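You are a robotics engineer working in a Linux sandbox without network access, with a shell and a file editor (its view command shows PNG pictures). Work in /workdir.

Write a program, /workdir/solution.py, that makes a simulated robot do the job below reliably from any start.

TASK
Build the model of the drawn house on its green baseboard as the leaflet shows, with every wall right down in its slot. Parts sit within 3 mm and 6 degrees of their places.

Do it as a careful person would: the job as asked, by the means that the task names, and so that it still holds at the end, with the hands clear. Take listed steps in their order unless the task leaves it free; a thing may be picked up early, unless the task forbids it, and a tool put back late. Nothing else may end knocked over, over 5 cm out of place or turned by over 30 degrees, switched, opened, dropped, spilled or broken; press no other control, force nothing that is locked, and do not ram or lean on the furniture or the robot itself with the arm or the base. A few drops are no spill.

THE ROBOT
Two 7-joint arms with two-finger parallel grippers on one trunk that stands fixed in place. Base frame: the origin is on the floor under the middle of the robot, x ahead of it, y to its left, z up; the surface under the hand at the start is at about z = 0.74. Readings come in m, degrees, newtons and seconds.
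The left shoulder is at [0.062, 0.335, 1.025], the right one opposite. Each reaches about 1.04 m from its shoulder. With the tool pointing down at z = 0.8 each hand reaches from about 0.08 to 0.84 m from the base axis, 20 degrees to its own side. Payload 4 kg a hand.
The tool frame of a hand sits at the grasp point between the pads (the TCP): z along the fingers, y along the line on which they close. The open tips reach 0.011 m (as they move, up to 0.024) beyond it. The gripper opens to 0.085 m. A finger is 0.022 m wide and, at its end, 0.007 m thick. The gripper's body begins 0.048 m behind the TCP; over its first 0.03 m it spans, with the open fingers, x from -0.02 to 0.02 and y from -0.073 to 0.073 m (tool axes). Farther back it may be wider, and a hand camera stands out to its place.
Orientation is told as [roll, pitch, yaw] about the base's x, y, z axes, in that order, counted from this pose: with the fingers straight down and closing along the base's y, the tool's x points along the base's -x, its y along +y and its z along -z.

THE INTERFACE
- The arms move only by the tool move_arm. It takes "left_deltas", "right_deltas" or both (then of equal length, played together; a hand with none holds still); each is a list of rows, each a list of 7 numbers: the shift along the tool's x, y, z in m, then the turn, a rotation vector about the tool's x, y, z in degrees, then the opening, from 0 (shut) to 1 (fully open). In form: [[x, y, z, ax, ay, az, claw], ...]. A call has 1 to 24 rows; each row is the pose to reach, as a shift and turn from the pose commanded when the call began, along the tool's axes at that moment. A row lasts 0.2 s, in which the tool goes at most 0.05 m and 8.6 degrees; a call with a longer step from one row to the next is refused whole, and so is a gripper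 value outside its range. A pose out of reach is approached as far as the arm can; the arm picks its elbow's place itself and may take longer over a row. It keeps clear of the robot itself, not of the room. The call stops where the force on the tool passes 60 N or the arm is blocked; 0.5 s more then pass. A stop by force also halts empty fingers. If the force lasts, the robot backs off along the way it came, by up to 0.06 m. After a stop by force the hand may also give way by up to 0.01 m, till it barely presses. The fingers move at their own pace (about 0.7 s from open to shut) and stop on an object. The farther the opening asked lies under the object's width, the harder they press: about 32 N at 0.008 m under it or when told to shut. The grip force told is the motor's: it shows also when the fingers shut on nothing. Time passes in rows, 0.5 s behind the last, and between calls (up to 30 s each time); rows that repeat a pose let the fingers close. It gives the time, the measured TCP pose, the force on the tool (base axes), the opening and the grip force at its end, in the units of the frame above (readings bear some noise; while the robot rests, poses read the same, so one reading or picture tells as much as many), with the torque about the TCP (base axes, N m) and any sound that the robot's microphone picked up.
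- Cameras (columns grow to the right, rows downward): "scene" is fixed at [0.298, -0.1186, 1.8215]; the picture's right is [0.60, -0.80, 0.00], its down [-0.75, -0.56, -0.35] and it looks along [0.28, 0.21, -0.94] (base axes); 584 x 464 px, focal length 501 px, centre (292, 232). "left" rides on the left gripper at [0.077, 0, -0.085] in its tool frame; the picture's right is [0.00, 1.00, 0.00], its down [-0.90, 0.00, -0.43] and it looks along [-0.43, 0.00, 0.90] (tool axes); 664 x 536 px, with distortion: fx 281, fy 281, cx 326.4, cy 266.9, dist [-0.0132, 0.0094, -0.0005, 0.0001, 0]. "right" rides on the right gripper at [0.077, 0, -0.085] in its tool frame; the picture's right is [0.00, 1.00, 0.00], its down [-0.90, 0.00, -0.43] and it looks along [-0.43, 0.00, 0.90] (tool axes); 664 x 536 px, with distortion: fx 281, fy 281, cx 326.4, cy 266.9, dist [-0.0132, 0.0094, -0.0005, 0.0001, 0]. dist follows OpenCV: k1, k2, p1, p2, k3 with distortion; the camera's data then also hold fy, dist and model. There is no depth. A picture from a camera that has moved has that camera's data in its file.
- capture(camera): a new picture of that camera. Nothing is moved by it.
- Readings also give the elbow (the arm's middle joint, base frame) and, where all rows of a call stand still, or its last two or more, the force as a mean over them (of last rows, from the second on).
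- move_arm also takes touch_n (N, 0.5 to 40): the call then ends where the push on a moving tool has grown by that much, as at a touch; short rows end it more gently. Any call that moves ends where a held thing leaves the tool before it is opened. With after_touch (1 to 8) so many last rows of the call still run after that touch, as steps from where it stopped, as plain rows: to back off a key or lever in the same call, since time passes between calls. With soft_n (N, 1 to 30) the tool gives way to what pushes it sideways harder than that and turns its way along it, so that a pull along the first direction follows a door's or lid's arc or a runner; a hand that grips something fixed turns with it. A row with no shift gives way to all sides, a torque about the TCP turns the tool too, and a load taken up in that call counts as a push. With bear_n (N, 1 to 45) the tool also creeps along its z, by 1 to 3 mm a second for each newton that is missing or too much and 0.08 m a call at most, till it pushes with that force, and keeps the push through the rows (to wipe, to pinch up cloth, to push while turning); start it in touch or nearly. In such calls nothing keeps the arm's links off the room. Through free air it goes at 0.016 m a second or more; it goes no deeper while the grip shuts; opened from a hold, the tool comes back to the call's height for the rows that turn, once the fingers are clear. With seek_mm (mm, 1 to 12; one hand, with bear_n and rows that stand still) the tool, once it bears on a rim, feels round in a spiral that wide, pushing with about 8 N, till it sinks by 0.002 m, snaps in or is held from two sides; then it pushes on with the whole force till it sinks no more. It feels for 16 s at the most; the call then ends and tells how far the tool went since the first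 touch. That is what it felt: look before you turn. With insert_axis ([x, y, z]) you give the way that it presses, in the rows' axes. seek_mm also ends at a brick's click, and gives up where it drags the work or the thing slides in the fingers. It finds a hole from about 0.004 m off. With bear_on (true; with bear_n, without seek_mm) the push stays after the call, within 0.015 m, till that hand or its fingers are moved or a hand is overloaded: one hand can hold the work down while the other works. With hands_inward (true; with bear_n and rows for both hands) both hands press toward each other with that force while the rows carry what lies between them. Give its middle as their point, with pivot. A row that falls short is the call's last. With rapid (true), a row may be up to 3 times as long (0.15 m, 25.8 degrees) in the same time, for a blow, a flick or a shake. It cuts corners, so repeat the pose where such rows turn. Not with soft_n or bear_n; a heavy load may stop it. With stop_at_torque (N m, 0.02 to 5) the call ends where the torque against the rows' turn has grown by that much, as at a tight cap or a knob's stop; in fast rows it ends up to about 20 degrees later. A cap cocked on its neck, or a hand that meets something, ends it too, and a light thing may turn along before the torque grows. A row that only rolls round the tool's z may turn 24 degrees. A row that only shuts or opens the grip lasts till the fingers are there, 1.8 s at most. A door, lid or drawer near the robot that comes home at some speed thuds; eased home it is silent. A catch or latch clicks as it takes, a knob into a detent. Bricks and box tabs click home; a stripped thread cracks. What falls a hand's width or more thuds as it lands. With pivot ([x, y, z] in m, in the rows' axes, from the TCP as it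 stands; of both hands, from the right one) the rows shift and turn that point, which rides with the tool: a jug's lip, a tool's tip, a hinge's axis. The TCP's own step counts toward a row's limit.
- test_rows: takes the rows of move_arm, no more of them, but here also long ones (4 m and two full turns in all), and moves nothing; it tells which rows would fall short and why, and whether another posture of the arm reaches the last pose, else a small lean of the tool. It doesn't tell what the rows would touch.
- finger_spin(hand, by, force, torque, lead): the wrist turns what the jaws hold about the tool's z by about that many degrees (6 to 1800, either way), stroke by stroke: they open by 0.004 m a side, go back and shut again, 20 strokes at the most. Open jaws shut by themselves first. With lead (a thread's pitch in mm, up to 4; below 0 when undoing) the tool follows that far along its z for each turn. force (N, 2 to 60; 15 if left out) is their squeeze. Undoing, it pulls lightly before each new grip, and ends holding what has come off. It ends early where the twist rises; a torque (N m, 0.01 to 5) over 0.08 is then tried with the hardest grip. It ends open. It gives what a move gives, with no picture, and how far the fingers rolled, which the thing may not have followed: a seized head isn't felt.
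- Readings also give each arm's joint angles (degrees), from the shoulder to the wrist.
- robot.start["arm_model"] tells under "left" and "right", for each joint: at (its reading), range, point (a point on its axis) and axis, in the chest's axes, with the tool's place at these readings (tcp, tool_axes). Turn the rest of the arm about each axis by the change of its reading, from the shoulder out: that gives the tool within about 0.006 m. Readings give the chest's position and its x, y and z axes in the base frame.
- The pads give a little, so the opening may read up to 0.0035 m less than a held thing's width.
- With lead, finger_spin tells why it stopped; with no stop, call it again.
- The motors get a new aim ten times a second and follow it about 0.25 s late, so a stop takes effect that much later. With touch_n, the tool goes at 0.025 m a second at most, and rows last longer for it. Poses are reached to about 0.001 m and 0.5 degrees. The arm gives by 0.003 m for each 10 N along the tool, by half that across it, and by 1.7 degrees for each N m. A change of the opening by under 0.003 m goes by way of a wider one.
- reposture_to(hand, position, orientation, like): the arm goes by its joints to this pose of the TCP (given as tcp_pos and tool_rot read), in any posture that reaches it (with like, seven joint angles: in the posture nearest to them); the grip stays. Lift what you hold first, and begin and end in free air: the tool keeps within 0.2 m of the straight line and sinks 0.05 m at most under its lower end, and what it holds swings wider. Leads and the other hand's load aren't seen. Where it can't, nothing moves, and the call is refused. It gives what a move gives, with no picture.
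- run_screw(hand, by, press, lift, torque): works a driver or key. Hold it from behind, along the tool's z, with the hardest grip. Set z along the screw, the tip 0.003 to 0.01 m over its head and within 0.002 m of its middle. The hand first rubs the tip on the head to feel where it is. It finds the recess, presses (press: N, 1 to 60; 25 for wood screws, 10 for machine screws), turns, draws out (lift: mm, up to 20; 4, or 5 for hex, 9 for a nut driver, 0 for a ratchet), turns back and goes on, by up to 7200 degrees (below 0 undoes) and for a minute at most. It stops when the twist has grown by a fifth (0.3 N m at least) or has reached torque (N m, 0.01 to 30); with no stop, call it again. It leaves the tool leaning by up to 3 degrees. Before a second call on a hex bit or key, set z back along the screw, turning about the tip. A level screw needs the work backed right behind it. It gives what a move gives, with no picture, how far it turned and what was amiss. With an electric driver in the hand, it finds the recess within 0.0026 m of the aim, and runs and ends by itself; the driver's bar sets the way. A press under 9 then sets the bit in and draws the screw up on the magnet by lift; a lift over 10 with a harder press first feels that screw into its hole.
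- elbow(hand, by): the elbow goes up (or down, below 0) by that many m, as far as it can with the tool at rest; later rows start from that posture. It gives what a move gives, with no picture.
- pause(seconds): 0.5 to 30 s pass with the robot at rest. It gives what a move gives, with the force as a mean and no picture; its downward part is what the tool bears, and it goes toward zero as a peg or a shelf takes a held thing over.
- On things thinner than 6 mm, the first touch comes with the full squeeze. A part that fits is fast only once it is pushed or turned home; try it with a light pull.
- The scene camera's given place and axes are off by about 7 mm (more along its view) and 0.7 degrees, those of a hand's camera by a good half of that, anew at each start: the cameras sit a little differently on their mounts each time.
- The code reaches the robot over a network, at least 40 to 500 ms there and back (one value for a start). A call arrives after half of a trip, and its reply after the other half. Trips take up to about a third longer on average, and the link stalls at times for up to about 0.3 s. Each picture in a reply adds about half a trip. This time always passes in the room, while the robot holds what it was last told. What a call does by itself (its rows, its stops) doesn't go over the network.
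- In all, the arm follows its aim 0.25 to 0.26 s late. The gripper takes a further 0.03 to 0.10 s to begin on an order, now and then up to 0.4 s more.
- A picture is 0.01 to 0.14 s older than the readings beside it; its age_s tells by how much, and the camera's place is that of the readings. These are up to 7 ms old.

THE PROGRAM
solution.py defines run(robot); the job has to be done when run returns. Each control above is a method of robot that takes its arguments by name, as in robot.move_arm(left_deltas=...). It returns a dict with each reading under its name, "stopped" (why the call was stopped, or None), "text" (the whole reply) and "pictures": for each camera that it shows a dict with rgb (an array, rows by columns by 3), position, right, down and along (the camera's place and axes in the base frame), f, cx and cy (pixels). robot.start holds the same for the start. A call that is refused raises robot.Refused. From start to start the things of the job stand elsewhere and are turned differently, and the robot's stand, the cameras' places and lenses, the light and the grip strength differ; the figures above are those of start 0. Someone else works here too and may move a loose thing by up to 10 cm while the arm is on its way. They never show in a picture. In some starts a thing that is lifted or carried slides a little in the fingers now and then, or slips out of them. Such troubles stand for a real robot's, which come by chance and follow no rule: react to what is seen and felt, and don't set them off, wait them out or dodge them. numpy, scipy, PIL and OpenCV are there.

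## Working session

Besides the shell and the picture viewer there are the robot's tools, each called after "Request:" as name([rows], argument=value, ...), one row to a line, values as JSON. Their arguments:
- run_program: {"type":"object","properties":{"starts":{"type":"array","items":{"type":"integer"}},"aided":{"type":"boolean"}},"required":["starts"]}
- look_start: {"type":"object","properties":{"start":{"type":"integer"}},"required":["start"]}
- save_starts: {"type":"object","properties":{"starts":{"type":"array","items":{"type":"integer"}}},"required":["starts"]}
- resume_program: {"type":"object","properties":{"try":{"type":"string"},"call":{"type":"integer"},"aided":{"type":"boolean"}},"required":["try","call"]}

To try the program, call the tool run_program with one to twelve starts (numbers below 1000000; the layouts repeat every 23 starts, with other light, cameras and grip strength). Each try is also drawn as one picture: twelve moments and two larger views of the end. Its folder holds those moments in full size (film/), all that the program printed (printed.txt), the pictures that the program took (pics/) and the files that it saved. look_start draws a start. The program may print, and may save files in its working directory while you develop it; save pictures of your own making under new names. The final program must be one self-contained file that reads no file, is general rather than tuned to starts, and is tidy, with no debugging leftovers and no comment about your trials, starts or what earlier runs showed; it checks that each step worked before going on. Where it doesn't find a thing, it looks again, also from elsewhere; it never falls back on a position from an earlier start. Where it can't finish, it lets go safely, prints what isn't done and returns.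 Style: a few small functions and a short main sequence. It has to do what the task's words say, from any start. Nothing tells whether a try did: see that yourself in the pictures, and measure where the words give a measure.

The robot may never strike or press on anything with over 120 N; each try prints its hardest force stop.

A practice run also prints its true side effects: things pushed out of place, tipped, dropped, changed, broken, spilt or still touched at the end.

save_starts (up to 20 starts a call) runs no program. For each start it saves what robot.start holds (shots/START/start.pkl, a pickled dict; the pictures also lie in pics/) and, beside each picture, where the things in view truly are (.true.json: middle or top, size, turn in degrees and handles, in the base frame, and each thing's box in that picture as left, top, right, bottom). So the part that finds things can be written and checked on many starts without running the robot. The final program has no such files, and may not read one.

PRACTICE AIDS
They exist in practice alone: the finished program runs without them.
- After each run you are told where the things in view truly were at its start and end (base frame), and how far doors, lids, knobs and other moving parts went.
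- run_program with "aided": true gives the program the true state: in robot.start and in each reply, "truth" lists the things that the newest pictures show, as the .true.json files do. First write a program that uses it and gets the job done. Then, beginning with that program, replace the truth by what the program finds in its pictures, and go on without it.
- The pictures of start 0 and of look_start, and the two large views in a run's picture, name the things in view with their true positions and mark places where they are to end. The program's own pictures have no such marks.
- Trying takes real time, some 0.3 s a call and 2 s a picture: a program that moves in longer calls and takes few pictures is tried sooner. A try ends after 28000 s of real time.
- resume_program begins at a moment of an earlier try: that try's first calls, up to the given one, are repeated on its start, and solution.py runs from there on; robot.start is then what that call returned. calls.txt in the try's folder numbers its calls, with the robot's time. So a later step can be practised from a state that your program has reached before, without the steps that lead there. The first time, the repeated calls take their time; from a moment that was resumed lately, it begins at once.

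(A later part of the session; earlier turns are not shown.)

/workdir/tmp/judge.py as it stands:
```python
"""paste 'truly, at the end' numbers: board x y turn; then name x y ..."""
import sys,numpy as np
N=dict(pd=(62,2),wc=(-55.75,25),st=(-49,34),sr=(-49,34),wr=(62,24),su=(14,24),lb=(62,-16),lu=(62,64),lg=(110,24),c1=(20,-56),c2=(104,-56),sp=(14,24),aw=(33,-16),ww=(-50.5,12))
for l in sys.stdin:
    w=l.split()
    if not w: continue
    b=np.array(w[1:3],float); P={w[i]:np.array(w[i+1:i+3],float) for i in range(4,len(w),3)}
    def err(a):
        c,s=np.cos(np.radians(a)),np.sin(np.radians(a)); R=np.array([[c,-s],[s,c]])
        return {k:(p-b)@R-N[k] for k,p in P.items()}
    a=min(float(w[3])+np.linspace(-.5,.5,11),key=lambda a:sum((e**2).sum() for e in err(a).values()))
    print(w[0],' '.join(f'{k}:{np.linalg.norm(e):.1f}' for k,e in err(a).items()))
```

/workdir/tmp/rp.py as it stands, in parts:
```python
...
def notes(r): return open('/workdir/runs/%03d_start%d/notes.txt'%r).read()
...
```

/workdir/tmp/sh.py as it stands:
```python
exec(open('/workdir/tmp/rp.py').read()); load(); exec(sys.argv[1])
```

Request:
run_program(starts=[159,160,161,162,163,164,165,166,167,168,169,170])

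```text
start 159: the program ran to its end; ended at 1050 s after 493 calls; force stops 0; side effects: none; picture: runs/025_start159/film.png
truly, at the start (base frame, m): model baseboard middle [0.629, 0.049, 0.749], turned -74.0 degrees; arched door wall middle [0.6, 0.284, 0.777], turned -82.0 degrees; arched window wall middle [0.451, 0.264, 0.777], turned -82.0 degrees; tall glazed wall middle [0.501, 0.271, 0.777], turned -82.0 degrees; short plain wall middle [0.699, 0.297, 0.777], turned -82.0 degrees; long plain wall middle [0.535, 0.398, 0.777], turned -82.0 degrees; wing end wall middle [0.551, 0.277, 0.777], turned -82.0 degrees; wing back wall middle [0.584, 0.405, 0.777], turned -82.0 degrees; wing window wall middle [0.435, 0.385, 0.777], turned -82.0 degrees; short upper wall middle [0.683, 0.418, 0.774], turned -82.0 degrees; long upper wall middle [0.634, 0.411, 0.774], turned -82.0 degrees; low glazed wall middle [0.65, 0.29, 0.774], turned -82.0 degrees; long boarded wall middle [0.485, 0.392, 0.774], turned -82.0 degrees; porch column middle [0.437, 0.062, 0.777], turned -103.0 degrees; porch column middle [0.425, 0.014, 0.777], turned -103.0 degrees; model staircase middle [0.601, -0.225, 0.766], turned 108.0 degrees
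truly, at the end (base frame, m): model baseboard middle [0.629, 0.049, 0.749], turned -74.0 degrees; arched window wall middle [0.622, 0.013, 0.781], turned -74.0 degrees; short plain wall middle [0.656, 0.042, 0.781], turned 16.0 degrees; wing window wall middle [0.626, 0.101, 0.781], turned 106.0 degrees; short upper wall middle [0.655, 0.043, 0.844], turned -164.0 degrees; long upper wall middle [0.707, 0.009, 0.844], turned 106.0 degrees; long boarded wall middle [0.631, -0.014, 0.844], turned 107.0 degrees; porch column middle [0.58, 0.015, 0.781], turned -96.0 degrees; porch column middle [0.604, -0.067, 0.781], turned -101.0 degrees; porch deck middle [0.648, -0.009, 0.826], turned -73.0 degrees; wing canopy middle [0.637, 0.11, 0.823], turned -74.0 degrees; wing upper storey middle [0.648, 0.106, 0.844], turned 106.0 degrees; skylight roof middle [0.648, 0.106, 0.87], turned -74.0 degrees; water tank roof middle [0.669, -0.003, 0.882], turned -73.0 degrees; slotted wall holder middle [0.566, 0.35, 0.747], turned -82.0 degrees
The house is built.
calls 494 pics 181 cpu 233

start 160: the program ran to its end; ended at 1015 s after 493 calls; force stops 0; side effects: none; picture: runs/025_start160/film.png
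truly, at the start (base frame, m): model baseboard middle [0.685, -0.03, 0.749], turned 104.0 degrees; arched door wall middle [0.658, 0.201, 0.777], turned -86.0 degrees; arched window wall middle [0.508, 0.192, 0.777], turned -86.0 degrees; tall glazed wall middle [0.558, 0.195, 0.777], turned -86.0 degrees; short plain wall middle [0.758, 0.208, 0.777], turned -86.0 degrees; long plain wall middle [0.6, 0.32, 0.777], turned -86.0 degrees; wing end wall middle [0.608, 0.198, 0.777], turned -86.0 degrees; wing back wall middle [0.65, 0.323, 0.777], turned -86.0 degrees; wing window wall middle [0.5, 0.313, 0.777], turned -86.0 degrees; short upper wall middle [0.75, 0.33, 0.774], turned -86.0 degrees; long upper wall middle [0.7, 0.326, 0.774], turned -86.0 degrees; low glazed wall middle [0.708, 0.205, 0.774], turned -86.0 degrees; long boarded wall middle [0.55, 0.317, 0.774], turned -86.0 degrees; porch column middle [0.511, -0.051, 0.777], turned -83.0 degrees; porch column middle [0.517, -0.101, 0.777], turned -83.0 degrees; model staircase middle [0.507, 0.04, 0.766], turned 97.0 degrees
truly, at the end (base frame, m): model baseboard middle [0.685, -0.03, 0.749], turned 104.0 degrees; arched door wall middle [0.679, 0.056, 0.781], turned -75.0 degrees; tall glazed wall middle [0.634, 0.07, 0.781], turned 15.0 degrees; long plain wall middle [0.607, 0.014, 0.781], turned -76.0 degrees; wing back wall middle [0.643, -0.094, 0.781], turned -76.0 degrees; long upper wall middle [0.608, 0.013, 0.844], turned -76.0 degrees; low glazed wall middle [0.634, 0.07, 0.844], turned 15.0 degrees; long boarded wall middle [0.685, 0.033, 0.844], turned -75.0 degrees; porch column middle [0.713, 0.084, 0.781], turned -53.0 degrees; porch deck middle [0.668, 0.029, 0.826], turned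 105.0 degrees; wing canopy middle [0.675, -0.09, 0.823], turned 104.0 degrees; wing upper storey middle [0.664, -0.086, 0.844], turned -75.0 degrees; skylight roof middle [0.664, -0.087, 0.87], turned -75.0 degrees; water tank roof middle [0.647, 0.024, 0.882], turned -75.0 degrees
The house is built.
calls 494 pics 183 cpu 188

start 161: the program ran to its end; ended at 1090 s after 504 calls; force stops 0; side effects: none; picture: runs/025_start161/film.png
truly, at the start (base frame, m): model baseboard middle [0.678, 0.118, 0.749], turned -91.0 degrees; arched door wall middle [0.688, 0.322, 0.777], turned -91.0 degrees; arched window wall middle [0.538, 0.324, 0.777], turned -91.0 degrees; tall glazed wall middle [0.588, 0.323, 0.777], turned -91.0 degrees; short plain wall middle [0.788, 0.321, 0.777], turned -91.0 degrees; long plain wall middle [0.639, 0.444, 0.777], turned -91.0 degrees; wing end wall middle [0.638, 0.322, 0.777], turned -91.0 degrees; wing back wall middle [0.689, 0.444, 0.777], turned -91.0 degrees; wing window wall middle [0.539, 0.445, 0.777], turned -91.0 degrees; short upper wall middle [0.789, 0.443, 0.774], turned -91.0 degrees; long upper wall middle [0.739, 0.443, 0.774], turned -91.0 degrees; low glazed wall middle [0.738, 0.321, 0.774], turned -91.0 degrees; long boarded wall middle [0.589, 0.445, 0.774], turned -91.0 degrees; porch column middle [0.477, 0.216, 0.777], turned -97.0 degrees; porch column middle [0.471, 0.166, 0.777], turned -97.0 degrees; model staircase middle [0.514, 0.015, 0.766], turned 157.0 degrees
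truly, at the end (base frame, m): model baseboard middle [0.678, 0.118, 0.749], turned -91.0 degrees; arched window wall middle [0.661, 0.085, 0.781], turned -91.0 degrees; short plain wall middle [0.702, 0.103, 0.781], turned 179.0 degrees; wing window wall middle [0.691, 0.168, 0.781], turned 89.0 degrees; short upper wall middle [0.701, 0.103, 0.844], turned 179.0 degrees; long upper wall middle [0.741, 0.054, 0.844], turned 89.0 degrees; low glazed wall middle [0.701, 0.006, 0.844], turned -1.0 degrees; long boarded wall middle [0.661, 0.055, 0.845], turned 89.0 degrees; porch column middle [0.621, 0.099, 0.781], turned -91.0 degrees; porch column middle [0.62, 0.015, 0.781], turned -91.0 degrees; porch deck middle [0.679, 0.055, 0.826], turned -91.0 degrees; wing canopy middle [0.705, 0.173, 0.823], turned -91.0 degrees; wing upper storey middle [0.714, 0.167, 0.844], turned -91.0 degrees; skylight roof middle [0.714, 0.167, 0.87], turned -91.0 degrees; water tank roof middle [0.701, 0.055, 0.883], turned 89.0 degrees; slotted wall holder middle [0.663, 0.392, 0.747], turned -91.0 degrees
Trying again: the fingers met something above the porch deck
The house is built.
calls 505 pics 182 cpu 204

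start 162: the program ran to its end; ended at 950 s after 464 calls; force stops 0; side effects: none; picture: runs/025_start162/film.png
truly, at the start (base frame, m): model baseboard middle [0.665, 0.05, 0.749], turned -90.0 degrees; arched door wall middle [0.674, 0.275, 0.777], turned -79.0 degrees; arched window wall middle [0.526, 0.246, 0.777], turned -79.0 degrees; tall glazed wall middle [0.576, 0.256, 0.777], turned -79.0 degrees; short plain wall middle [0.772, 0.294, 0.777], turned -79.0 degrees; long plain wall middle [0.601, 0.385, 0.777], turned -79.0 degrees; wing end wall middle [0.625, 0.265, 0.777], turned -79.0 degrees; wing back wall middle [0.65, 0.395, 0.777], turned -79.0 degrees; wing window wall middle [0.503, 0.366, 0.777], turned -79.0 degrees; short upper wall middle [0.748, 0.414, 0.774], turned -79.0 degrees; long upper wall middle [0.699, 0.404, 0.774], turned -79.0 degrees; low glazed wall middle [0.723, 0.285, 0.774], turned -79.0 degrees; long boarded wall middle [0.552, 0.375, 0.774], turned -79.0 degrees; porch column middle [0.526, 0.083, 0.777], turned -105.0 degrees; porch column middle [0.513, 0.035, 0.777], turned -105.0 degrees; model staircase middle [0.518, -0.046, 0.766], turned 53.0 degrees
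truly, at the end (base frame, m): model baseboard middle [0.665, 0.05, 0.749], turned -90.0 degrees; arched window wall middle [0.649, 0.017, 0.781], turned -90.0 degrees; short plain wall middle [0.689, 0.036, 0.781], turned 0.0 degrees; wing window wall middle [0.677, 0.101, 0.781], turned -90.0 degrees; short upper wall middle [0.689, 0.036, 0.844], turned 1.0 degrees; long upper wall middle [0.729, -0.012, 0.844], turned 90.0 degrees; long boarded wall middle [0.649, -0.012, 0.844], turned -90.0 degrees; porch column middle [0.609, -0.054, 0.781], turned -113.0 degrees; porch column middle [0.609, 0.03, 0.781], turned -65.0 degrees; porch deck middle [0.667, -0.012, 0.826], turned -90.0 degrees; wing canopy middle [0.69, 0.106, 0.823], turned -90.0 degrees; wing upper storey middle [0.7, 0.099, 0.844], turned 90.0 degrees; skylight roof middle [0.7, 0.099, 0.87], turned 90.0 degrees; water tank roof middle [0.688, -0.013, 0.882], turned -90.0 degrees; slotted wall holder middle [0.635, 0.339, 0.747], turned -79.0 degrees
The house is built.
calls 465 pics 170 cpu 121

start 163: the program ran to its end; ended at 1227 s after 500 calls; force stops 0; side effects: none; picture: runs/025_start163/film.png
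truly, at the start (base frame, m): model baseboard middle [0.706, 0.05, 0.749], turned -91.0 degrees; arched door wall middle [0.667, 0.274, 0.777], turned -91.0 degrees; arched window wall middle [0.517, 0.277, 0.777], turned -91.0 degrees; tall glazed wall middle [0.567, 0.276, 0.777], turned -91.0 degrees; short plain wall middle [0.767, 0.272, 0.777], turned -91.0 degrees; long plain wall middle [0.619, 0.397, 0.777], turned -91.0 degrees; wing end wall middle [0.617, 0.275, 0.777], turned -91.0 degrees; wing back wall middle [0.669, 0.396, 0.777], turned -91.0 degrees; wing window wall middle [0.519, 0.399, 0.777], turned -91.0 degrees; short upper wall middle [0.769, 0.394, 0.774], turned -91.0 degrees; long upper wall middle [0.719, 0.395, 0.774], turned -91.0 degrees; low glazed wall middle [0.717, 0.273, 0.774], turned -91.0 degrees; long boarded wall middle [0.569, 0.398, 0.774], turned -91.0 degrees; porch column middle [0.578, 0.14, 0.777], turned -104.0 degrees; porch column middle [0.566, 0.091, 0.777], turned -104.0 degrees; model staircase middle [0.579, -0.019, 0.766], turned -144.0 degrees
truly, at the end (base frame, m): model baseboard middle [0.706, 0.05, 0.749], turned -91.0 degrees; arched window wall middle [0.69, 0.017, 0.781], turned 89.0 degrees; tall glazed wall middle [0.729, -0.06, 0.781], turned -1.0 degrees; short plain wall middle [0.73, 0.036, 0.781], turned -1.0 degrees; wing window wall middle [0.719, 0.101, 0.781], turned 89.0 degrees; short upper wall middle [0.73, 0.036, 0.844], turned 179.0 degrees; long upper wall middle [0.77, -0.012, 0.844], turned 89.0 degrees; low glazed wall middle [0.729, -0.06, 0.844], turned -1.0 degrees; long boarded wall middle [0.69, -0.011, 0.844], turned 89.0 degrees; porch column middle [0.65, 0.031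, 0.781], turned -65.0 degrees; porch column middle [0.649, -0.053, 0.781], turned -113.0 degrees; porch deck middle [0.708, -0.012, 0.826], turned -91.0 degrees; wing canopy middle [0.732, 0.106, 0.823], turned -91.0 degrees; wing upper storey middle [0.741, 0.099, 0.844], turned -91.0 degrees; skylight roof middle [0.741, 0.098, 0.87], turned -91.0 degrees; water tank roof middle [0.73, -0.012, 0.882], turned 89.0 degrees
Trying again: the arched window wall met something on its way down
Trying again: the left arm was stopped on its way
The house is built.
calls 501 pics 181 cpu 181

start 164: the program ran to its end; ended at 1032 s after 469 calls; force stops 0; side effects: none; picture: runs/025_start164/film.png
truly, at the start (base frame, m): model baseboard middle [0.604, 0.045, 0.749], turned -96.0 degrees; arched door wall middle [0.61, 0.287, 0.777], turned -78.0 degrees; arched window wall middle [0.463, 0.257, 0.777], turned -78.0 degrees; tall glazed wall middle [0.512, 0.267, 0.777], turned -78.0 degrees; short plain wall middle [0.708, 0.307, 0.777], turned -78.0 degrees; long plain wall middle [0.536, 0.396, 0.777], turned -78.0 degrees; wing end wall middle [0.561, 0.277, 0.777], turned -78.0 degrees; wing back wall middle [0.585, 0.406, 0.777], turned -78.0 degrees; wing window wall middle [0.438, 0.376, 0.777], turned -78.0 degrees; short upper wall middle [0.683, 0.427, 0.774], turned -78.0 degrees; long upper wall middle [0.634, 0.417, 0.774], turned -78.0 degrees; low glazed wall middle [0.659, 0.297, 0.774], turned -78.0 degrees; long boarded wall middle [0.487, 0.386, 0.774], turned -78.0 degrees; porch column middle [0.471, 0.099, 0.777], turned -89.0 degrees; porch column middle [0.472, 0.049, 0.777], turned -89.0 degrees; model staircase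 middle [0.431, -0.053, 0.766], turned 26.0 degrees
truly, at the end (base frame, m): model baseboard middle [0.604, 0.045, 0.749], turned -96.0 degrees; arched window wall middle [0.585, 0.014, 0.781], turned -96.0 degrees; short plain wall middle [0.626, 0.029, 0.781], turned -6.0 degrees; wing window wall middle [0.62, 0.094, 0.781], turned -95.0 degrees; short upper wall middle [0.627, 0.028, 0.844], turned -5.0 degrees; low glazed wall middle [0.618, -0.067, 0.844], turned -5.0 degrees; long boarded wall middle [0.583, -0.016, 0.844], turned -95.0 degrees; porch column middle [0.546, 0.03, 0.781], turned -96.0 degrees; porch column middle [0.538, -0.053, 0.781], turned -95.0 degrees; porch deck middle [0.6, -0.018, 0.826], turned -95.0 degrees; wing canopy middle [0.634, 0.099, 0.823], turned -95.0 degrees; wing upper storey middle [0.643, 0.091, 0.844], turned 84.0 degrees; skylight roof middle [0.643, 0.09, 0.87], turned -96.0 degrees; water tank roof middle [0.622, -0.019, 0.882], turned 85.0 degrees; slotted wall holder middle [0.572, 0.351, 0.747], turned -78.0 degrees
The house is built.
calls 470 pics 174 cpu 128

start 165: the program ran to its end; ended at 1000 s after 501 calls; force stops 0; side effects: none; picture: runs/025_start165/film.png
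truly, at the start (base frame, m): model baseboard middle [0.618, -0.059, 0.749], turned -77.0 degrees; arched door wall middle [0.578, 0.182, 0.777], turned -97.0 degrees; arched window wall middle [0.429, 0.201, 0.777], turned -97.0 degrees; tall glazed wall middle [0.478, 0.194, 0.777], turned -97.0 degrees; short plain wall middle [0.677, 0.17, 0.777], turned -97.0 degrees; long plain wall middle [0.543, 0.309, 0.777], turned -97.0 degrees; wing end wall middle [0.528, 0.188, 0.777], turned -97.0 degrees; wing back wall middle [0.593, 0.303, 0.777], turned -97.0 degrees; wing window wall middle [0.444, 0.322, 0.777], turned -97.0 degrees; short upper wall middle [0.692, 0.291, 0.774], turned -97.0 degrees; long upper wall middle [0.642, 0.297, 0.774], turned -97.0 degrees; low glazed wall middle [0.627, 0.176, 0.774], turned -97.0 degrees; long boarded wall middle [0.493, 0.315, 0.774], turned -97.0 degrees; porch column middle [0.454, 0.055, 0.777], turned -94.0 degrees; porch column middle [0.45, 0.005, 0.777], turned -94.0 degrees; model staircase middle [0.457, -0.113, 0.766], turned 52.0 degrees
truly, at the end (base frame, m): model baseboard middle [0.617, -0.059, 0.749], turned -77.0 degrees; arched window wall middle [0.608, -0.095, 0.781], turned -77.0 degrees; short plain wall middle [0.643, -0.067, 0.781], turned 13.0 degrees; wing window wall middle [0.617, -0.007, 0.781], turned 103.0 degrees; short upper wall middle [0.644, -0.067, 0.844], turned -167.0 degrees; long upper wall middle [0.694, -0.105, 0.844], turned 103.0 degrees; long boarded wall middle [0.615, -0.124, 0.844], turned 103.0 degrees; porch column middle [0.566, -0.09, 0.781], turned -114.0 degrees; porch column middle [0.585, -0.173, 0.781], turned -135.0 degrees; porch deck middle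 [0.633, -0.119, 0.826], turned -77.0 degrees; wing canopy middle [0.629, 0.001, 0.823], turned -77.0 degrees; wing upper storey middle [0.64, -0.003, 0.844], turned 103.0 degrees; skylight roof middle [0.64, -0.003, 0.87], turned 103.0 degrees; water tank roof middle [0.653, -0.114, 0.882], turned -78.0 degrees; slotted wall holder middle [0.562, 0.255, 0.747], turned -97.0 degrees
The house is built.
calls 502 pics 183 cpu 172

start 166: the program ran to its end; ended at 1128 s after 518 calls; force stops 0; side effects: none; picture: runs/025_start166/film.png
truly, at the start (base frame, m): model baseboard middle [0.683, 0.062, 0.749], turned 86.0 degrees; arched door wall middle [0.682, 0.288, 0.777], turned -89.0 degrees; arched window wall middle [0.532, 0.286, 0.777], turned -89.0 degrees; tall glazed wall middle [0.582, 0.287, 0.777], turned -89.0 degrees; short plain wall middle [0.782, 0.289, 0.777], turned -89.0 degrees; long plain wall middle [0.631, 0.409, 0.777], turned -89.0 degrees; wing end wall middle [0.632, 0.287, 0.777], turned -89.0 degrees; wing back wall middle [0.681, 0.41, 0.777], turned -89.0 degrees; wing window wall middle [0.531, 0.408, 0.777], turned -89.0 degrees; short upper wall middle [0.781, 0.411, 0.774], turned -89.0 degrees; long upper wall middle [0.731, 0.41, 0.774], turned -89.0 degrees; low glazed wall middle [0.732, 0.288, 0.774], turned -89.0 degrees; long boarded wall middle [0.581, 0.409, 0.774], turned -89.0 degrees; porch column middle [0.553, 0.16, 0.777], turned -98.0 degrees; porch column middle [0.546, 0.11, 0.777], turned -98.0 degrees; model staircase middle [0.841, 0.07, 0.766], turned 20.0 degrees
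truly, at the end (base frame, m): model baseboard middle [0.682, 0.063, 0.749], turned 86.0 degrees; arched door wall middle [0.704, 0.148, 0.781], turned -94.0 degrees; tall glazed wall middle [0.666, 0.174, 0.781], turned -4.0 degrees; long plain wall middle [0.622, 0.129, 0.781], turned 86.0 degrees; wing back wall middle [0.623, 0.016, 0.781], turned 86.0 degrees; long upper wall middle [0.621, 0.129, 0.844], turned 86.0 degrees; low glazed wall middle [0.664, 0.175, 0.844], turned -4.0 degrees; long boarded wall middle [0.701, 0.124, 0.844], turned 86.0 degrees; porch column middle [0.745, 0.163, 0.781], turned -94.0 degrees; porch deck middle [0.683, 0.125, 0.826], turned 86.0 degrees; wing canopy middle [0.653, 0.009, 0.823], turned 86.0 degrees; wing upper storey middle [0.645, 0.016, 0.844], turned 86.0 degrees; skylight roof middle [0.645, 0.016, 0.87], turned 86.0 degrees; water tank roof middle [0.661, 0.127, 0.882], turned -94.0 degrees
Trying again: the arched window wall met something on its way down
Trying again: the left arm was stopped on its way
The house is built.
calls 519 pics 185 cpu 171

start 167: the program ran to its end; ended at 948 s after 501 calls; force stops 0; side effects: none; picture: runs/025_start167/film.png
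truly, at the start (base frame, m): model baseboard middle [0.665, 0.0, 0.749], turned -90.0 degrees; arched door wall middle [0.639, 0.222, 0.777], turned -103.0 degrees; arched window wall middle [0.493, 0.256, 0.777], turned -103.0 degrees; tall glazed wall middle [0.542, 0.245, 0.777], turned -103.0 degrees; short plain wall middle [0.736, 0.199, 0.777], turned -103.0 degrees; long plain wall middle [0.618, 0.352, 0.777], turned -103.0 degrees; wing end wall middle [0.59, 0.233, 0.777], turned -103.0 degrees; wing back wall middle [0.667, 0.341, 0.777], turned -103.0 degrees; wing window wall middle [0.521, 0.375, 0.777], turned -103.0 degrees; short upper wall middle [0.764, 0.318, 0.774], turned -103.0 degrees; long upper wall middle [0.716, 0.329, 0.774], turned -103.0 degrees; low glazed wall middle [0.688, 0.211, 0.774], turned -103.0 degrees; long boarded wall middle [0.57, 0.364, 0.774], turned -103.0 degrees; porch column middle [0.542, -0.02, 0.777], turned -96.0 degrees; porch column middle [0.537, -0.07, 0.777], turned -96.0 degrees; model staircase middle [0.537, 0.061, 0.766], turned -7.0 degrees
truly, at the end (base frame, m): model baseboard middle [0.665, 0.0, 0.749], turned -90.0 degrees; arched window wall middle [0.649, -0.033, 0.781], turned 90.0 degrees; short plain wall middle [0.689, -0.014, 0.781], turned 180.0 degrees; wing window wall middle [0.677, 0.05, 0.781], turned 90.0 degrees; short upper wall middle [0.69, -0.014, 0.844], turned 179.0 degrees; long boarded wall middle [0.649, -0.062, 0.844], turned 89.0 degrees; porch column middle [0.609, -0.105, 0.781], turned -113.0 degrees; porch column middle [0.609, -0.02, 0.781], turned -90.0 degrees; porch deck middle [0.667, -0.062, 0.826], turned -91.0 degrees; wing canopy middle [0.69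, 0.056, 0.823], turned -90.0 degrees; wing upper storey middle [0.699, 0.048, 0.844], turned -90.0 degrees; skylight roof middle [0.699, 0.048, 0.87], turned -90.0 degrees; water tank roof middle [0.688, -0.062, 0.882], turned 89.0 degrees
The house is built.
calls 502 pics 187 cpu 132

start 168: the program ran to its end; ended at 1107 s after 504 calls; force stops 0; side effects: none; picture: runs/025_start168/film.png
truly, at the start (base frame, m): model baseboard middle [0.744, 0.091, 0.749], turned -81.0 degrees; arched door wall middle [0.683, 0.331, 0.777], turned -86.0 degrees; arched window wall middle [0.533, 0.322, 0.777], turned -86.0 degrees; tall glazed wall middle [0.583, 0.325, 0.777], turned -86.0 degrees; short plain wall middle [0.783, 0.338, 0.777], turned -86.0 degrees; long plain wall middle [0.625, 0.45, 0.777], turned -86.0 degrees; wing end wall middle [0.633, 0.328, 0.777], turned -86.0 degrees; wing back wall middle [0.675, 0.453, 0.777], turned -86.0 degrees; wing window wall middle [0.526, 0.444, 0.777], turned -86.0 degrees; short upper wall middle [0.775, 0.459, 0.774], turned -86.0 degrees; long upper wall middle [0.725, 0.456, 0.774], turned -86.0 degrees; low glazed wall middle [0.733, 0.334, 0.774], turned -86.0 degrees; long boarded wall middle [0.576, 0.447, 0.774], turned -86.0 degrees; porch column middle [0.522, 0.097, 0.777], turned -86.0 degrees; porch column middle [0.526, 0.047, 0.777], turned -86.0 degrees; model staircase middle [0.598, -0.034, 0.766], turned 27.0 degrees
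truly, at the end (base frame, m): model baseboard middle [0.721, 0.086, 0.749], turned -75.0 degrees; long boarded wall middle [0.722, 0.021, 0.844], turned 105.0 degrees; porch column middle [0.673, 0.051, 0.781], turned -75.0 degrees; porch deck middle [0.74, 0.026, 0.826], turned -75.0 degrees; wing canopy middle [0.73, 0.145, 0.823], turned -75.0 degrees; wing upper storey middle [0.741, 0.141, 0.844], turned -75.0 degrees; skylight roof middle [0.741, 0.141, 0.87], turned -75.0 degrees; water tank roof middle [0.761, 0.033, 0.883], turned -75.0 degrees; slotted wall holder middle [0.655, 0.4, 0.747], turned -86.0 degrees
The house is built.
calls 505 pics 185 cpu 160

start 169: the program ran to its end; ended at 1522 s after 706 calls; force stops 0; side effects: none; picture: runs/025_start169/film.png
truly, at the start (base frame, m): model baseboard middle [0.72, -0.113, 0.749], turned -90.0 degrees; arched door wall middle [0.683, 0.142, 0.777], turned -93.0 degrees; arched window wall middle [0.534, 0.15, 0.777], turned -93.0 degrees; tall glazed wall middle [0.584, 0.147, 0.777], turned -93.0 degrees; short plain wall middle [0.783, 0.137, 0.777], turned -93.0 degrees; long plain wall middle [0.64, 0.267, 0.777], turned -93.0 degrees; wing end wall middle [0.634, 0.145, 0.777], turned -93.0 degrees; wing back wall middle [0.69, 0.264, 0.777], turned -93.0 degrees; wing window wall middle [0.54, 0.272, 0.777], turned -93.0 degrees; short upper wall middle [0.789, 0.259, 0.774], turned -93.0 degrees; long upper wall middle [0.74, 0.262, 0.774], turned -93.0 degrees; low glazed wall middle [0.733, 0.14, 0.774], turned -93.0 degrees; long boarded wall middle [0.59, 0.269, 0.774], turned -93.0 degrees; porch column middle [0.561, -0.084, 0.777], turned -77.0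 degrees; porch column middle [0.572, -0.133, 0.777], turned -77.0 degrees; model staircase middle [0.566, -0.204, 0.766], turned 117.0 degrees
truly, at the end (base frame, m): model baseboard middle [0.702, -0.111, 0.749], turned -95.0 degrees; arched window wall middle [0.683, -0.142, 0.781], turned -95.0 degrees; short plain wall middle [0.724, -0.127, 0.781], turned -5.0 degrees; wing window wall middle [0.718, -0.062, 0.781], turned -95.0 degrees; short upper wall middle [0.725, -0.128, 0.844], turned 175.0 degrees; low glazed wall middle [0.716, -0.223, 0.844], turned -5.0 degrees; long boarded wall middle [0.681, -0.172, 0.844], turned -95.0 degrees; porch column middle [0.636, -0.21, 0.781], turned -96.0 degrees; porch column middle [0.644, -0.126, 0.781], turned -95.0 degrees; porch deck middle [0.699, -0.173, 0.826], turned -95.0 degrees; wing canopy middle [0.733, -0.059, 0.823], turned -95.0 degrees; wing upper storey middle [0.741, -0.067, 0.844], turned 85.0 degrees; skylight roof middle [0.741, -0.066, 0.87], turned -95.0 degrees; water tank roof middle [0.72, -0.175, 0.882], turned -95.0 degrees
Trying again: the right arm was stopped on its way
Trying again: the wing storey met something on its way down
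Trying again: the wing storey met something on its way down
Trying again: the wing storey met something on its way down
The house is built.
calls 707 pics 256 cpu 215

start 170: the program ran to its end; ended at 1018 s after 508 calls; force stops 0; side effects: none; picture: runs/025_start170/film.png
truly, at the start (base frame, m): model baseboard middle [0.694, -0.052, 0.749], turned -93.0 degrees; arched door wall middle [0.692, 0.156, 0.777], turned -88.0 degrees; arched window wall middle [0.542, 0.149, 0.777], turned -88.0 degrees; tall glazed wall middle [0.592, 0.151, 0.777], turned -88.0 degrees; short plain wall middle [0.792, 0.16, 0.777], turned -88.0 degrees; long plain wall middle [0.637, 0.275, 0.777], turned -88.0 degrees; wing end wall middle [0.642, 0.154, 0.777], turned -88.0 degrees; wing back wall middle [0.687, 0.278, 0.777], turned -88.0 degrees; wing window wall middle [0.537, 0.271, 0.777], turned -88.0 degrees; short upper wall middle [0.787, 0.282, 0.774], turned -88.0 degrees; long upper wall middle [0.737, 0.28, 0.774], turned -88.0 degrees; low glazed wall middle [0.742, 0.158, 0.774], turned -88.0 degrees; long boarded wall middle [0.587, 0.273, 0.774], turned -88.0 degrees; porch column middle [0.53, 0.006, 0.777], turned -88.0 degrees; porch column middle [0.532, -0.044, 0.777], turned -88.0 degrees; model staircase middle [0.825, -0.059, 0.766], turned 10.0 degrees
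truly, at the end (base frame, m): model baseboard middle [0.694, -0.052, 0.749], turned -93.0 degrees; arched window wall middle [0.677, -0.085, 0.781], turned -93.0 degrees; short plain wall middle [0.718, -0.068, 0.781], turned 177.0 degrees; wing window wall middle [0.709, -0.003, 0.781], turned 87.0 degrees; short upper wall middle [0.719, -0.068, 0.844], turned -3.0 degrees; long upper wall middle [0.756, -0.118, 0.844], turned -94.0 degrees; long boarded wall middle [0.676, -0.113, 0.844], turned 87.0 degrees; porch column middle [0.633, -0.153, 0.781], turned -115.0 degrees; porch column middle [0.637, -0.07, 0.781], turned -93.0 degrees; porch deck middle [0.694, -0.114, 0.826], turned -93.0 degrees; wing canopy middle [0.722, 0.002, 0.823], turned -93.0 degrees; wing upper storey middle [0.731, -0.005, 0.844], turned 87.0 degrees; skylight roof middle [0.731, -0.005, 0.87], turned -93.0 degrees; water tank roof middle [0.715, -0.115, 0.882], turned 87.0 degrees
The house is built.
calls 509 pics 186 cpu 123
```

```bash
cd /workdir; cp -r src tmp/src_025; python tmp/judge.py <<'EOF'
159 629 49 -74 su 655 43 lu 707 9 lb 631 -14 c1 580 15 c2 604 -67 pd 648 -9 wc 637 110 st 648 106 sr 648 106 wr 669 -3
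160 685 -30 104 lu 608 13 lg 634 70 lb 685 33 c2 713 84 pd 668 29 wc 675 -90 st 664 -86 sr 664 -87 wr 647 24
161 678 118 -91 su 701 103 lu 741 54 lg 701 6 lb 661 55 pd 679 55 wc 705 173 st 714 167 sr 714 167 wr 701 55
162 665 50 -90 su 689 36 lu 729 -12 lb 649 -12 pd 667 -12 wc 690 106 st 700 99 sr 700 99 wr 688 -13
163 706 50 -91 su 730 36 lu 770 -12 lg 729 -60 lb 690 -11 pd 708 -12 wc 732 106 st 741 99 sr 741 98 wr 730 -12
164 604 45 -96 su 627 28 lg 618 -67 lb 583 -16 pd 600 -18 wc 634 99 st 643 91 sr 643 90 wr 622 -19
165 617 -59 -77 su 644 -67 lu 694 -105 lb 615 -124 pd 633 -119 wc 629 1 st 640 -3 sr 640 -3 wr 653 -114
166 682 63 86 lu 621 129 lg 664 175 lb 701 124 pd 683 125 wc 653 9 st 645 16 sr 645 16 wr 661 127
167 665 0 -90 su 690 -14 lb 649 -62 pd 667 -62 wc 690 56 st 699 48 sr 699 48 wr 688 -62
168 721 86 -75 lb 722 21 pd 740 26 wc 730 145 st 741 141 sr 741 141 wr 761 33
169 702 -111 -95 su 725 -128 lg 716 -223 lb 681 -172 pd 699 -173 wc 733 -59 st 741 -67 sr 741 -66 wr 720 -175
170 694 -52 -93 su 719 -68 lu 756 -118 lb 676 -113 pd 694 -114 wc 722 2 st 731 -5 sr 731 -5 wr 715 -115
EOF
for d in runs/025*; do echo "== ${d:14} $(grep -E 'SECOND|STRAIGHTENED|MOVED' $d/notes.txt | cut -c1-60 | tr '\n' ';')"; done; python tmp/sum.py "025_start169" | cut -c1-260 | tail -12
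```

```text
159 su:1.2 lu:1.8 lb:1.0 c1:1.3 c2:0.6 pd:1.0 wc:0.6 st:0.4 sr:0.4 wr:0.9
160 lu:1.1 lg:0.5 lb:1.0 c2:0.7 pd:0.7 wc:0.3 st:0.4 sr:1.1 wr:0.8
161 su:0.9 lu:0.7 lg:2.0 lb:1.4 pd:1.0 wc:0.9 st:1.2 sr:1.2 wr:0.6
162 su:0.1 lu:0.5 lb:0.3 pd:0.3 wc:0.5 st:0.8 sr:0.8 wr:1.1
163 su:0.2 lu:0.8 lg:0.2 lb:1.0 pd:0.5 wc:0.7 st:0.6 sr:0.9 wr:0.6
164 su:0.9 lg:0.7 lb:1.2 pd:1.1 wc:0.9 st:0.7 sr:0.7 wr:0.1
165 su:0.6 lu:0.9 lb:1.0 pd:0.3 wc:0.1 st:1.0 sr:1.0 wr:1.1
166 lu:0.9 lg:1.1 lb:0.8 pd:0.8 wc:0.7 st:0.2 sr:0.2 wr:1.1
167 su:1.1 lb:0.3 pd:0.3 wc:0.5 st:0.9 sr:0.9 wr:0.7
168 lb:1.0 pd:1.0 wc:1.4 st:1.3 sr:1.3 wr:0.6
169 su:0.9 lg:0.7 lb:1.2 pd:1.0 wc:1.3 st:1.6 sr:0.7 wr:0.1
170 su:1.9 lu:1.4 lb:0.9 pd:0.9 wc:0.6 st:0.8 sr:0.8 wr:0.1
== 159  309 STRAIGHTENED wing deck 0.48;
== 160  427 SECOND LOOK wing deck 2.06; 443 STRAIGHTENED wing deck 0.35;
== 161  294 SECOND LOOK wing deck 1.74; 310 STRAIGHTENED wing deck 0.25;
== 162 
== 163 
== 164  439 SECOND LOOK porch deck 1.66; 467 SECOND LOOK porch deck 1.57;
== 165  343 SECOND LOOK porch deck 1.59; 410 SECOND LOOK porch deck 2.21; 426 STRAIGHTENED porch deck 1.55;
== 166 
== 167  405 SECOND LOOK wing deck 1.06; 434 SECOND LOOK porch deck 1.70; 453 STRAIGHTENED porch deck 1.25;
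== 168  486 SECOND LOOK main roof 1.84; 502 STRAIGHTENED main roof 0.33;
== 169  426 SECOND LOOK porch deck 1.56; 610 SECOND LOOK porch deck 2.18; 626 STRAIGHTENED porch deck 0.83; 631 SECOND LOOK wing deck 1.60; 683 SECOND LOOK main roof 2.14; 699 STRAIGHTENED main roof 0.70; 704 SECOND LOOK wing deck 1.56;
== 170  490 SECOND LOOK main roof 2.17; 506 STRAIGHTENED main roof 0.39;
401 lbw R8/22: r.99 r.94 m.93 m.86 D(-0.6,0.5,-0.5) r.93 b.90 P(0.0,0.0,0.0,0.1°)
426 luw L8/0 VIA: r.99 r.94 m.77(-1.7,1.1,-0.1°) m.83 D(-0.3,0.2,0.5) r.89 b.95 P(-0.6,0.0,0.0,0.0°)
446 luw R8/22: r.94 m.85 m.93 D(0.4,-0.2,0.0) r.94 b.96 P(-0.4,0.1,0.0,0.3°)
475 ws R52/15: r.96 <482 stopped in row 8 (right hand): the held thing left the tool; the commanded pose is now the> !!482 the right arm was stopped on its way!!
503 ws R40/38 VIA: r.97 m.81 m.91 D(-0.0,0.1,-0.1) r.98 b.93 P(-0.0,-0.3,0.1,0.1°)
524 ws L52/45: r.97 m.61(-10.8,4.2,0.8°) !!537 the wing storey met something on its way down!!
539 ws L52/46: m.62(1.5,-0.7,-3.0°) !!544 the wing storey met something on its way down!!
546 ws L52/43: m.60(1.6,-4.2,-2.5°) !!551 the wing storey met something on its way down!!
553 ws L52/40 VIA: m.56(0.2,-0.9,-2.1°) m.58(-5.2,-1.2,-2.9°) D(-1.4,1.1,5.2) m.55(0.3,-0.7,-5.3°) D(-0.9,0.2,6.7) <568 the left tool went since the first touch: [-0.0032, 0.0019, -0.0066] | stopped in row 2 (l> seek [-2.26 -3.65 0.09] r.54 b.96 P(0.1,-2.7,0.0
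573 ws R52/22: r.56 m.51(8.3,0.2,-0.0°) m.44(9.1,5.5,-16.0°) D(-0.9,0.3,26.3) m.48(14.4,7.0,-12.5°) D(8.9,1.4,37.2) m.49(9.7,-1.5,-9.2°) D(-0.5,-0.2,16.1) m.91(7.3,0.5,-0.6°) D(0.3,0.9,0.5) r.94 b.91 P(0.1,0.0,0.0,0.0°) r.86 r.84
636 wr R36/15: r.94 m.84 m.87 D(0.3,-0.5,0.3) r.94 b.91 P(-0.3,-0.1,0.0,0.0°)
659 mr R24/15: r.90 m.66 m.85 D(-0.2,0.7,0.2) r.91 b.95 P(0.0,1.0,0.0,0.0°) r.96 r.97
```

```bash
cd /workdir; awk '$1>=500 && $1<=606' runs/025_start169/notes.txt | grep -vE 'decks|baseboard' | cut -c1-190; python tmp/sh.py "
r=(25,169); ids=[s['i'] for s in rd(r)[1] if s['what']=='measure' and 524<s['i']<606]; print(ids)
show([(r,i,'wing storey') for i in (ids[0],ids[3],ids[6])],half=0,cols=2,both=False,scale=.8)"
```

```text
 503 fallen wing storey 1.22 [605.44 -503.00 769.21] [-0.05 -0.05 29.21] up [0.00 0.99 0.16]
 503 plan wing storey right w 40 final False cost 41.37 lean 38.42 [593.32 62.00 798.00 110.40 29.58 -110.40]
 505 relocate wing storey 0.97 [585.65 -503.49 766.06 62.57 62.58 73.34]
 508 at grip [0.48 -0.89 0.26 -0.11 -0.06 -0.07] 40.40
 514 measure wing storey 0.81 [-152.15 0.91 -0.13 0.86 -0.18 0.23] slip [0.43 1.11 -0.22 0.73 -0.03 0.11] gap 40.40
 518 measure wing storey 0.91 [-6.89 -0.88 -0.63 -0.19 -0.08 0.14] slip [0.36 -0.39 0.03 -0.14 -0.15 -0.19] gap 40.40
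 519 down [-0.04 0.14 -0.10 -0.07 0.00 -0.19]
 524 relocate wing storey 0.98 [593.07 62.17 798.00 110.37 29.63 -110.37]
 524 placed wing storey [-0.00 -0.28 0.13 -0.06 -0.00 0.00]
 524 plan wing storey left w 52 final True cost 15.72 lean 45.00 [739.52 -65.28 824.00 -0.00 -0.00 -95.28]
 528 relocate wing storey 0.97 [592.77 62.26 798.00 110.47 29.48 -110.47]
 531 at grip [0.61 0.66 -0.79 0.08 -0.10 -0.22] 52.10
 536 measure wing storey 0.61 [-13.85 0.43 70.57 0.05 0.58 -0.17] slip [-10.82 -0.07 4.17 -0.02 0.80 -0.31] gap 52.10
 537    >> 1199.80 stopped in row 9 (left hand): touch [0.30 0.50 -0.60]
 537 MISHAP the wing storey met something on its way down
 539 plan wing storey left w 52 final True cost 10.06 lean 45.80 [739.78 -65.28 824.00 -0.00 -0.00 -95.51]
 543 measure wing storey 0.62 [-0.60 1.86 66.95 0.90 -3.06 0.74] slip [1.48 0.11 -0.66 0.16 -3.01 0.05] gap 52.10
 544    >> 1209.40 stopped in row 7 (left hand): touch [-1.00 0.70 -0.80]
 544 MISHAP the wing storey met something on its way down
 546 plan wing storey left w 52 final True cost 10.68 lean 43.31 [739.89 -65.44 824.00 -0.00 -0.00 -95.43]
 550 measure wing storey 0.60 [0.09 2.54 62.79 0.74 -3.05 0.71] slip [1.58 -0.12 -4.20 -0.17 -2.51 0.02] gap 52.10
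 551    >> 1219.60 stopped in row 7 (left hand): touch [1.30 1.00 -0.30]
 551 MISHAP the wing storey met something on its way down
 553 plan wing storey left w 52 final False cost 13.73 lean 40.43 [576.00 16.00 740.00 -0.00 -0.00 -120.00]
 558 measure wing storey 0.56 [1.16 1.48 149.94 0.20 -2.05 0.37] slip [0.19 -0.03 -0.89 -0.02 -2.14 0.05] gap 52.10
 562 measure wing storey 0.58 [-5.33 1.02 9.07 0.47 -3.43 -0.30] slip [-5.22 0.24 -1.21 0.07 -2.91 -0.18] gap 52.10
 563    >> 1247.10 stopped in row 12 (left hand): touch [1.40 0.90 1.50]
 563 down [-1.43 1.12 5.17 -0.11 0.22 0.46]
 566 measure wing storey 0.55 [1.90 -2.54 4.97 -0.43 -4.94 0.65] slip [0.30 -0.44 -0.71 0.09 -5.28 0.72] gap 52.10
 567    >> 1251.80 stopped in row 7 (left hand): touch [0.40 0.80 1.50]
 567 down [-0.92 0.20 6.66 -0.02 -0.35 -0.01]
 568    >> 1258.20 the left tool went since the first touch: [-0.0032, 0.0019, -0.0066] | stopped in row 2 (left hand): it sank and bears again, or is held from two sides; the commanded pose
 568 seek [-2.26 -3.65 0.09]
 573 relocate wing storey 0.54 [573.60 17.25 740.00 -0.00 -0.00 -119.79]
 573 placed wing storey [0.12 -2.71 0.00 0.00 0.00 0.21]
 573 plan wing storey right w 52 final True cost 2.27 lean 22.50 [739.93 -65.39 824.00 -0.00 -0.00 -95.47]
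 576 relocate wing storey 0.56 [573.21 17.49 740.00 -0.00 -0.00 -119.57]
 579 at grip [0.08 0.18 -0.09 -0.31 -0.20 0.03] 52.00
 584 measure wing storey 0.51 [4.66 2.08 66.91 -0.46 -0.18 -0.18] slip [8.30 -0.26 0.16 -0.14 -0.03 -0.36] gap 52.00
 587 measure wing storey 0.44 [7.57 1.00 30.87 0.18 -16.22 0.19] slip [9.10 0.27 5.47 0.16 -15.97 0.45] gap 52.00
 588    >> 1304.40 stopped in row 11 (right hand): touch [-0.40 -0.40 1.40]
 588 down [-0.91 0.32 26.31 0.47 -2.60 0.12]
 591 measure wing storey 0.48 [13.84 1.00 35.27 0.18 -13.33 0.16] slip [14.41 0.22 6.98 0.04 -12.51 0.25] gap 52.00
 592    >> 1309.60 stopped in row 6 (right hand): touch [0.00 -0.20 3.10]
 592 down [8.90 1.43 37.16 0.23 -10.41 -0.07]
 595 measure wing storey 0.49 [8.53 -0.52 21.50 0.01 -8.83 -0.06] slip [9.67 -0.11 -1.46 -0.05 -9.16 0.07] gap 52.00
 596    >> 1317.20 stopped in row 11 (right hand): touch [0.30 0.40 1.50]
 596 down [-0.47 -0.17 16.08 0.09 0.43 -0.31]
 599 measure wing storey 0.91 [6.32 -0.51 20.84 0.07 -0.90 -0.21] slip [7.26 -0.16 0.53 0.02 -0.57 -0.44] gap 52.00
 601 down [0.34 0.86 0.46 0.16 -0.14 0.13]
 606 relocate wing storey 0.94 [6.78 8.95 17.23 0.14 -0.09 -0.00]
 606 placed wing storey [0.05 0.01 0.00 0.00 0.00 0.04]
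[536, 543, 550, 558, 562, 566, 584, 587, 591, 595, 599]
```

View /workdir/tmp/a.png

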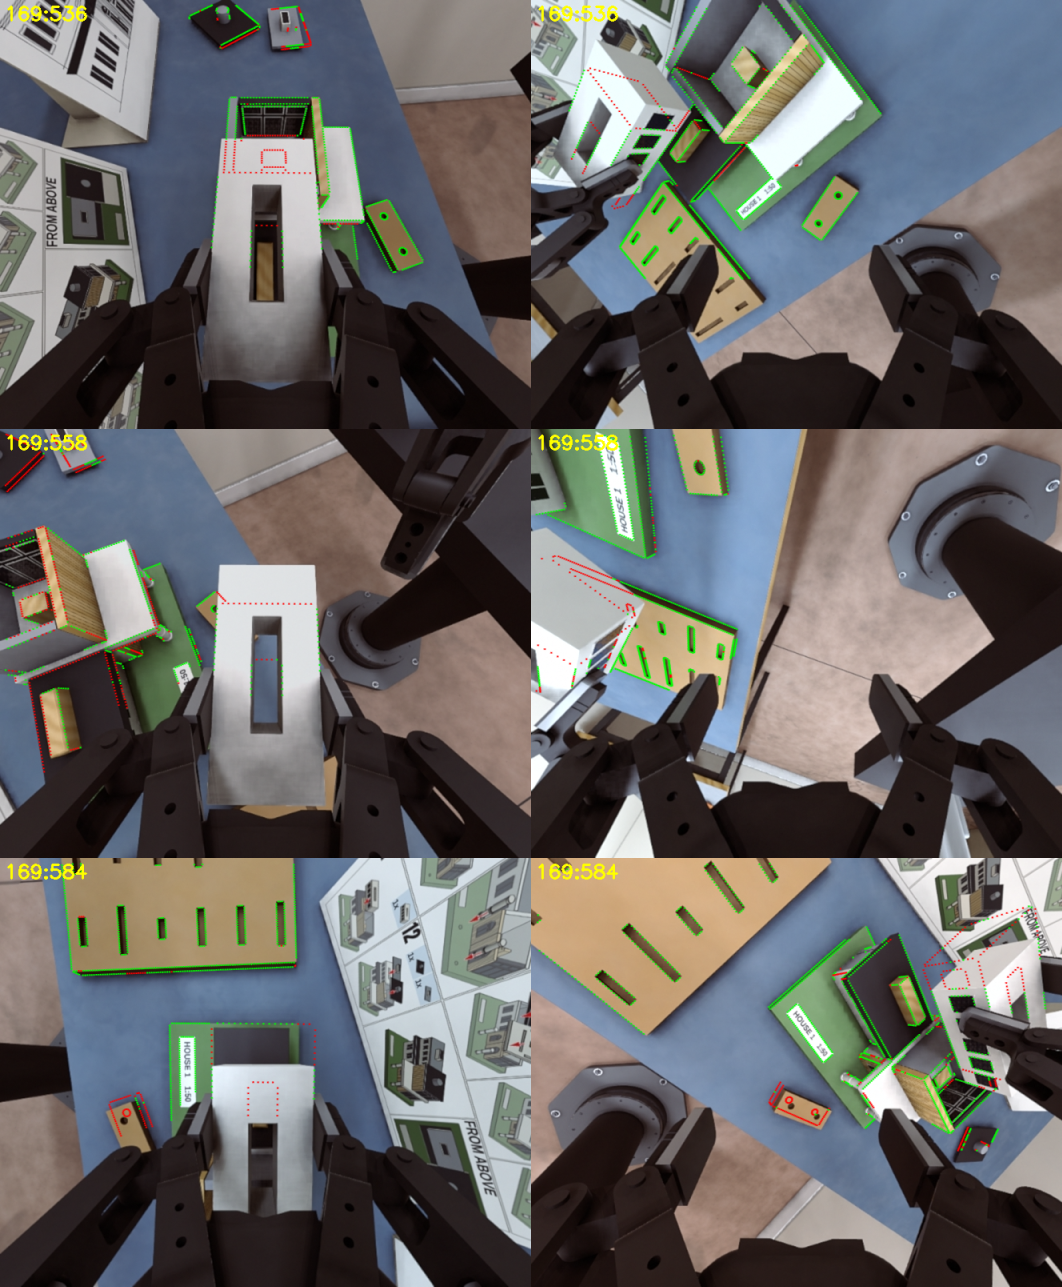

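```bash
cd /workdir; python - <<'EOF'
import glob,re,numpy as np
np.set_printoptions(suppress=True,precision=1,linewidth=200)
n=0;S=[]
for f in sorted(glob.glob('runs/02[0-5]*/notes.txt')+glob.glob('runs/01[3-9]*/notes.txt')):
    if '023_' in f: continue
    k=0
    for l in open(f):
        m=re.search(r'plan (.*) (left|right) w (\S+) .* lean (\S+)',l)
        if m: pl=m; k=0
        m=re.search(r'(\d+) measure (.*) (\d\.\d\d) \[.*\] slip \[(.*)\]',l)
        if m:
            k+=1;n+=1; s=np.array(m[4].split(),float); S.append(float(m[3]))
            if k<=2 and (np.linalg.norm(s[:3])>6 or abs(s[4])>6): print(f[5:17],m[1],m[2][:14],pl[3],pl[4][:2],m[3],s[[0,2,4]])
print(n,np.percentile(S,[1,5,10,25,50]))
EOF
```

```text
016_start74/ 251 wing window wa 8 0. 0.94 [-0.3 -6.6  0.2]
016_start76/ 280 wing back wall 8 15 0.95 [ 0.6 -6.6 -0.2]
019_start87/ 146 arched door wa 8 22 0.93 [ 2.1 -6.9 -2.3]
019_start87/ 390 right column 15 45 0.59 [ 1.3  4.3 -1.1]
019_start90/ 123 short plain wa 8 0. 0.93 [ 0.8 -8.1  0.4]
020_start99/ 401 long boarded w 8 15 0.93 [-3.1 -6.2  1.4]
021_start120 55 staircase 16 30 0.81 [ 1.9 -5.8 -1.4]
022_start138 491 wing deck 14 0. 0.44 [-7.7  0.4 -0.2]
022_start138 494 wing deck 14 0. 0.90 [-8.8 -0.2 -0.2]
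022_start140 97 short plain wa 8 7. 0.95 [ 0.1 -6.1  0.1]
022_start140 360 short upper wa 8 15 0.89 [-1.5 -6.3  1.2]
022_start148 474 long upper wal 8 7. 0.84 [-0.1 -8.   0.6]
022_start150 286 right column 14 7. 0.69 [  0.9 -11.6  -0.1]
022_start150 404 short upper wa 70 15 0.90 [-0.4 -5.8  0.1]
022_start150 482 wing storey 52 0. 0.88 [-0.4 -6.1 -0.5]
024_start152 411 long boarded w 8 15 0.94 [-3.1 -7.4  2. ]
024_start153 255 right column 14 0. 0.78 [ -0.5 -12.    0.3]
025_start159 55 staircase 16 0. 0.80 [ 3.6 -6.9 -6.7]
025_start159 94 short plain wa 8 0. 0.95 [ 0.8 -7.3  0.7]
025_start159 384 long boarded w 8 0. 0.88 [-0.2 -6.6 -0.2]
025_start162 212 wing back wall 8 7. 0.93 [ 1.1 -6.2  0.5]
025_start165 241 left column 14 0. 0.71 [  0.3 -13.6  -2.3]
025_start165 354 short upper wa 8 7. 0.89 [-1.1 -6.2 -0.3]
025_start166 433 long upper wal 8 0. 0.89 [ 0.  -7.3 -0.2]
025_start169 536 wing storey 52 45 0.61 [-10.8   4.2   0.8]
025_start169 584 wing storey 52 22 0.51 [ 8.3  0.2 -0. ]
025_start169 587 wing storey 52 22 0.44 [  9.1   5.5 -16. ]
2778 [0.6 0.7 0.7 0.8 0.9]
```

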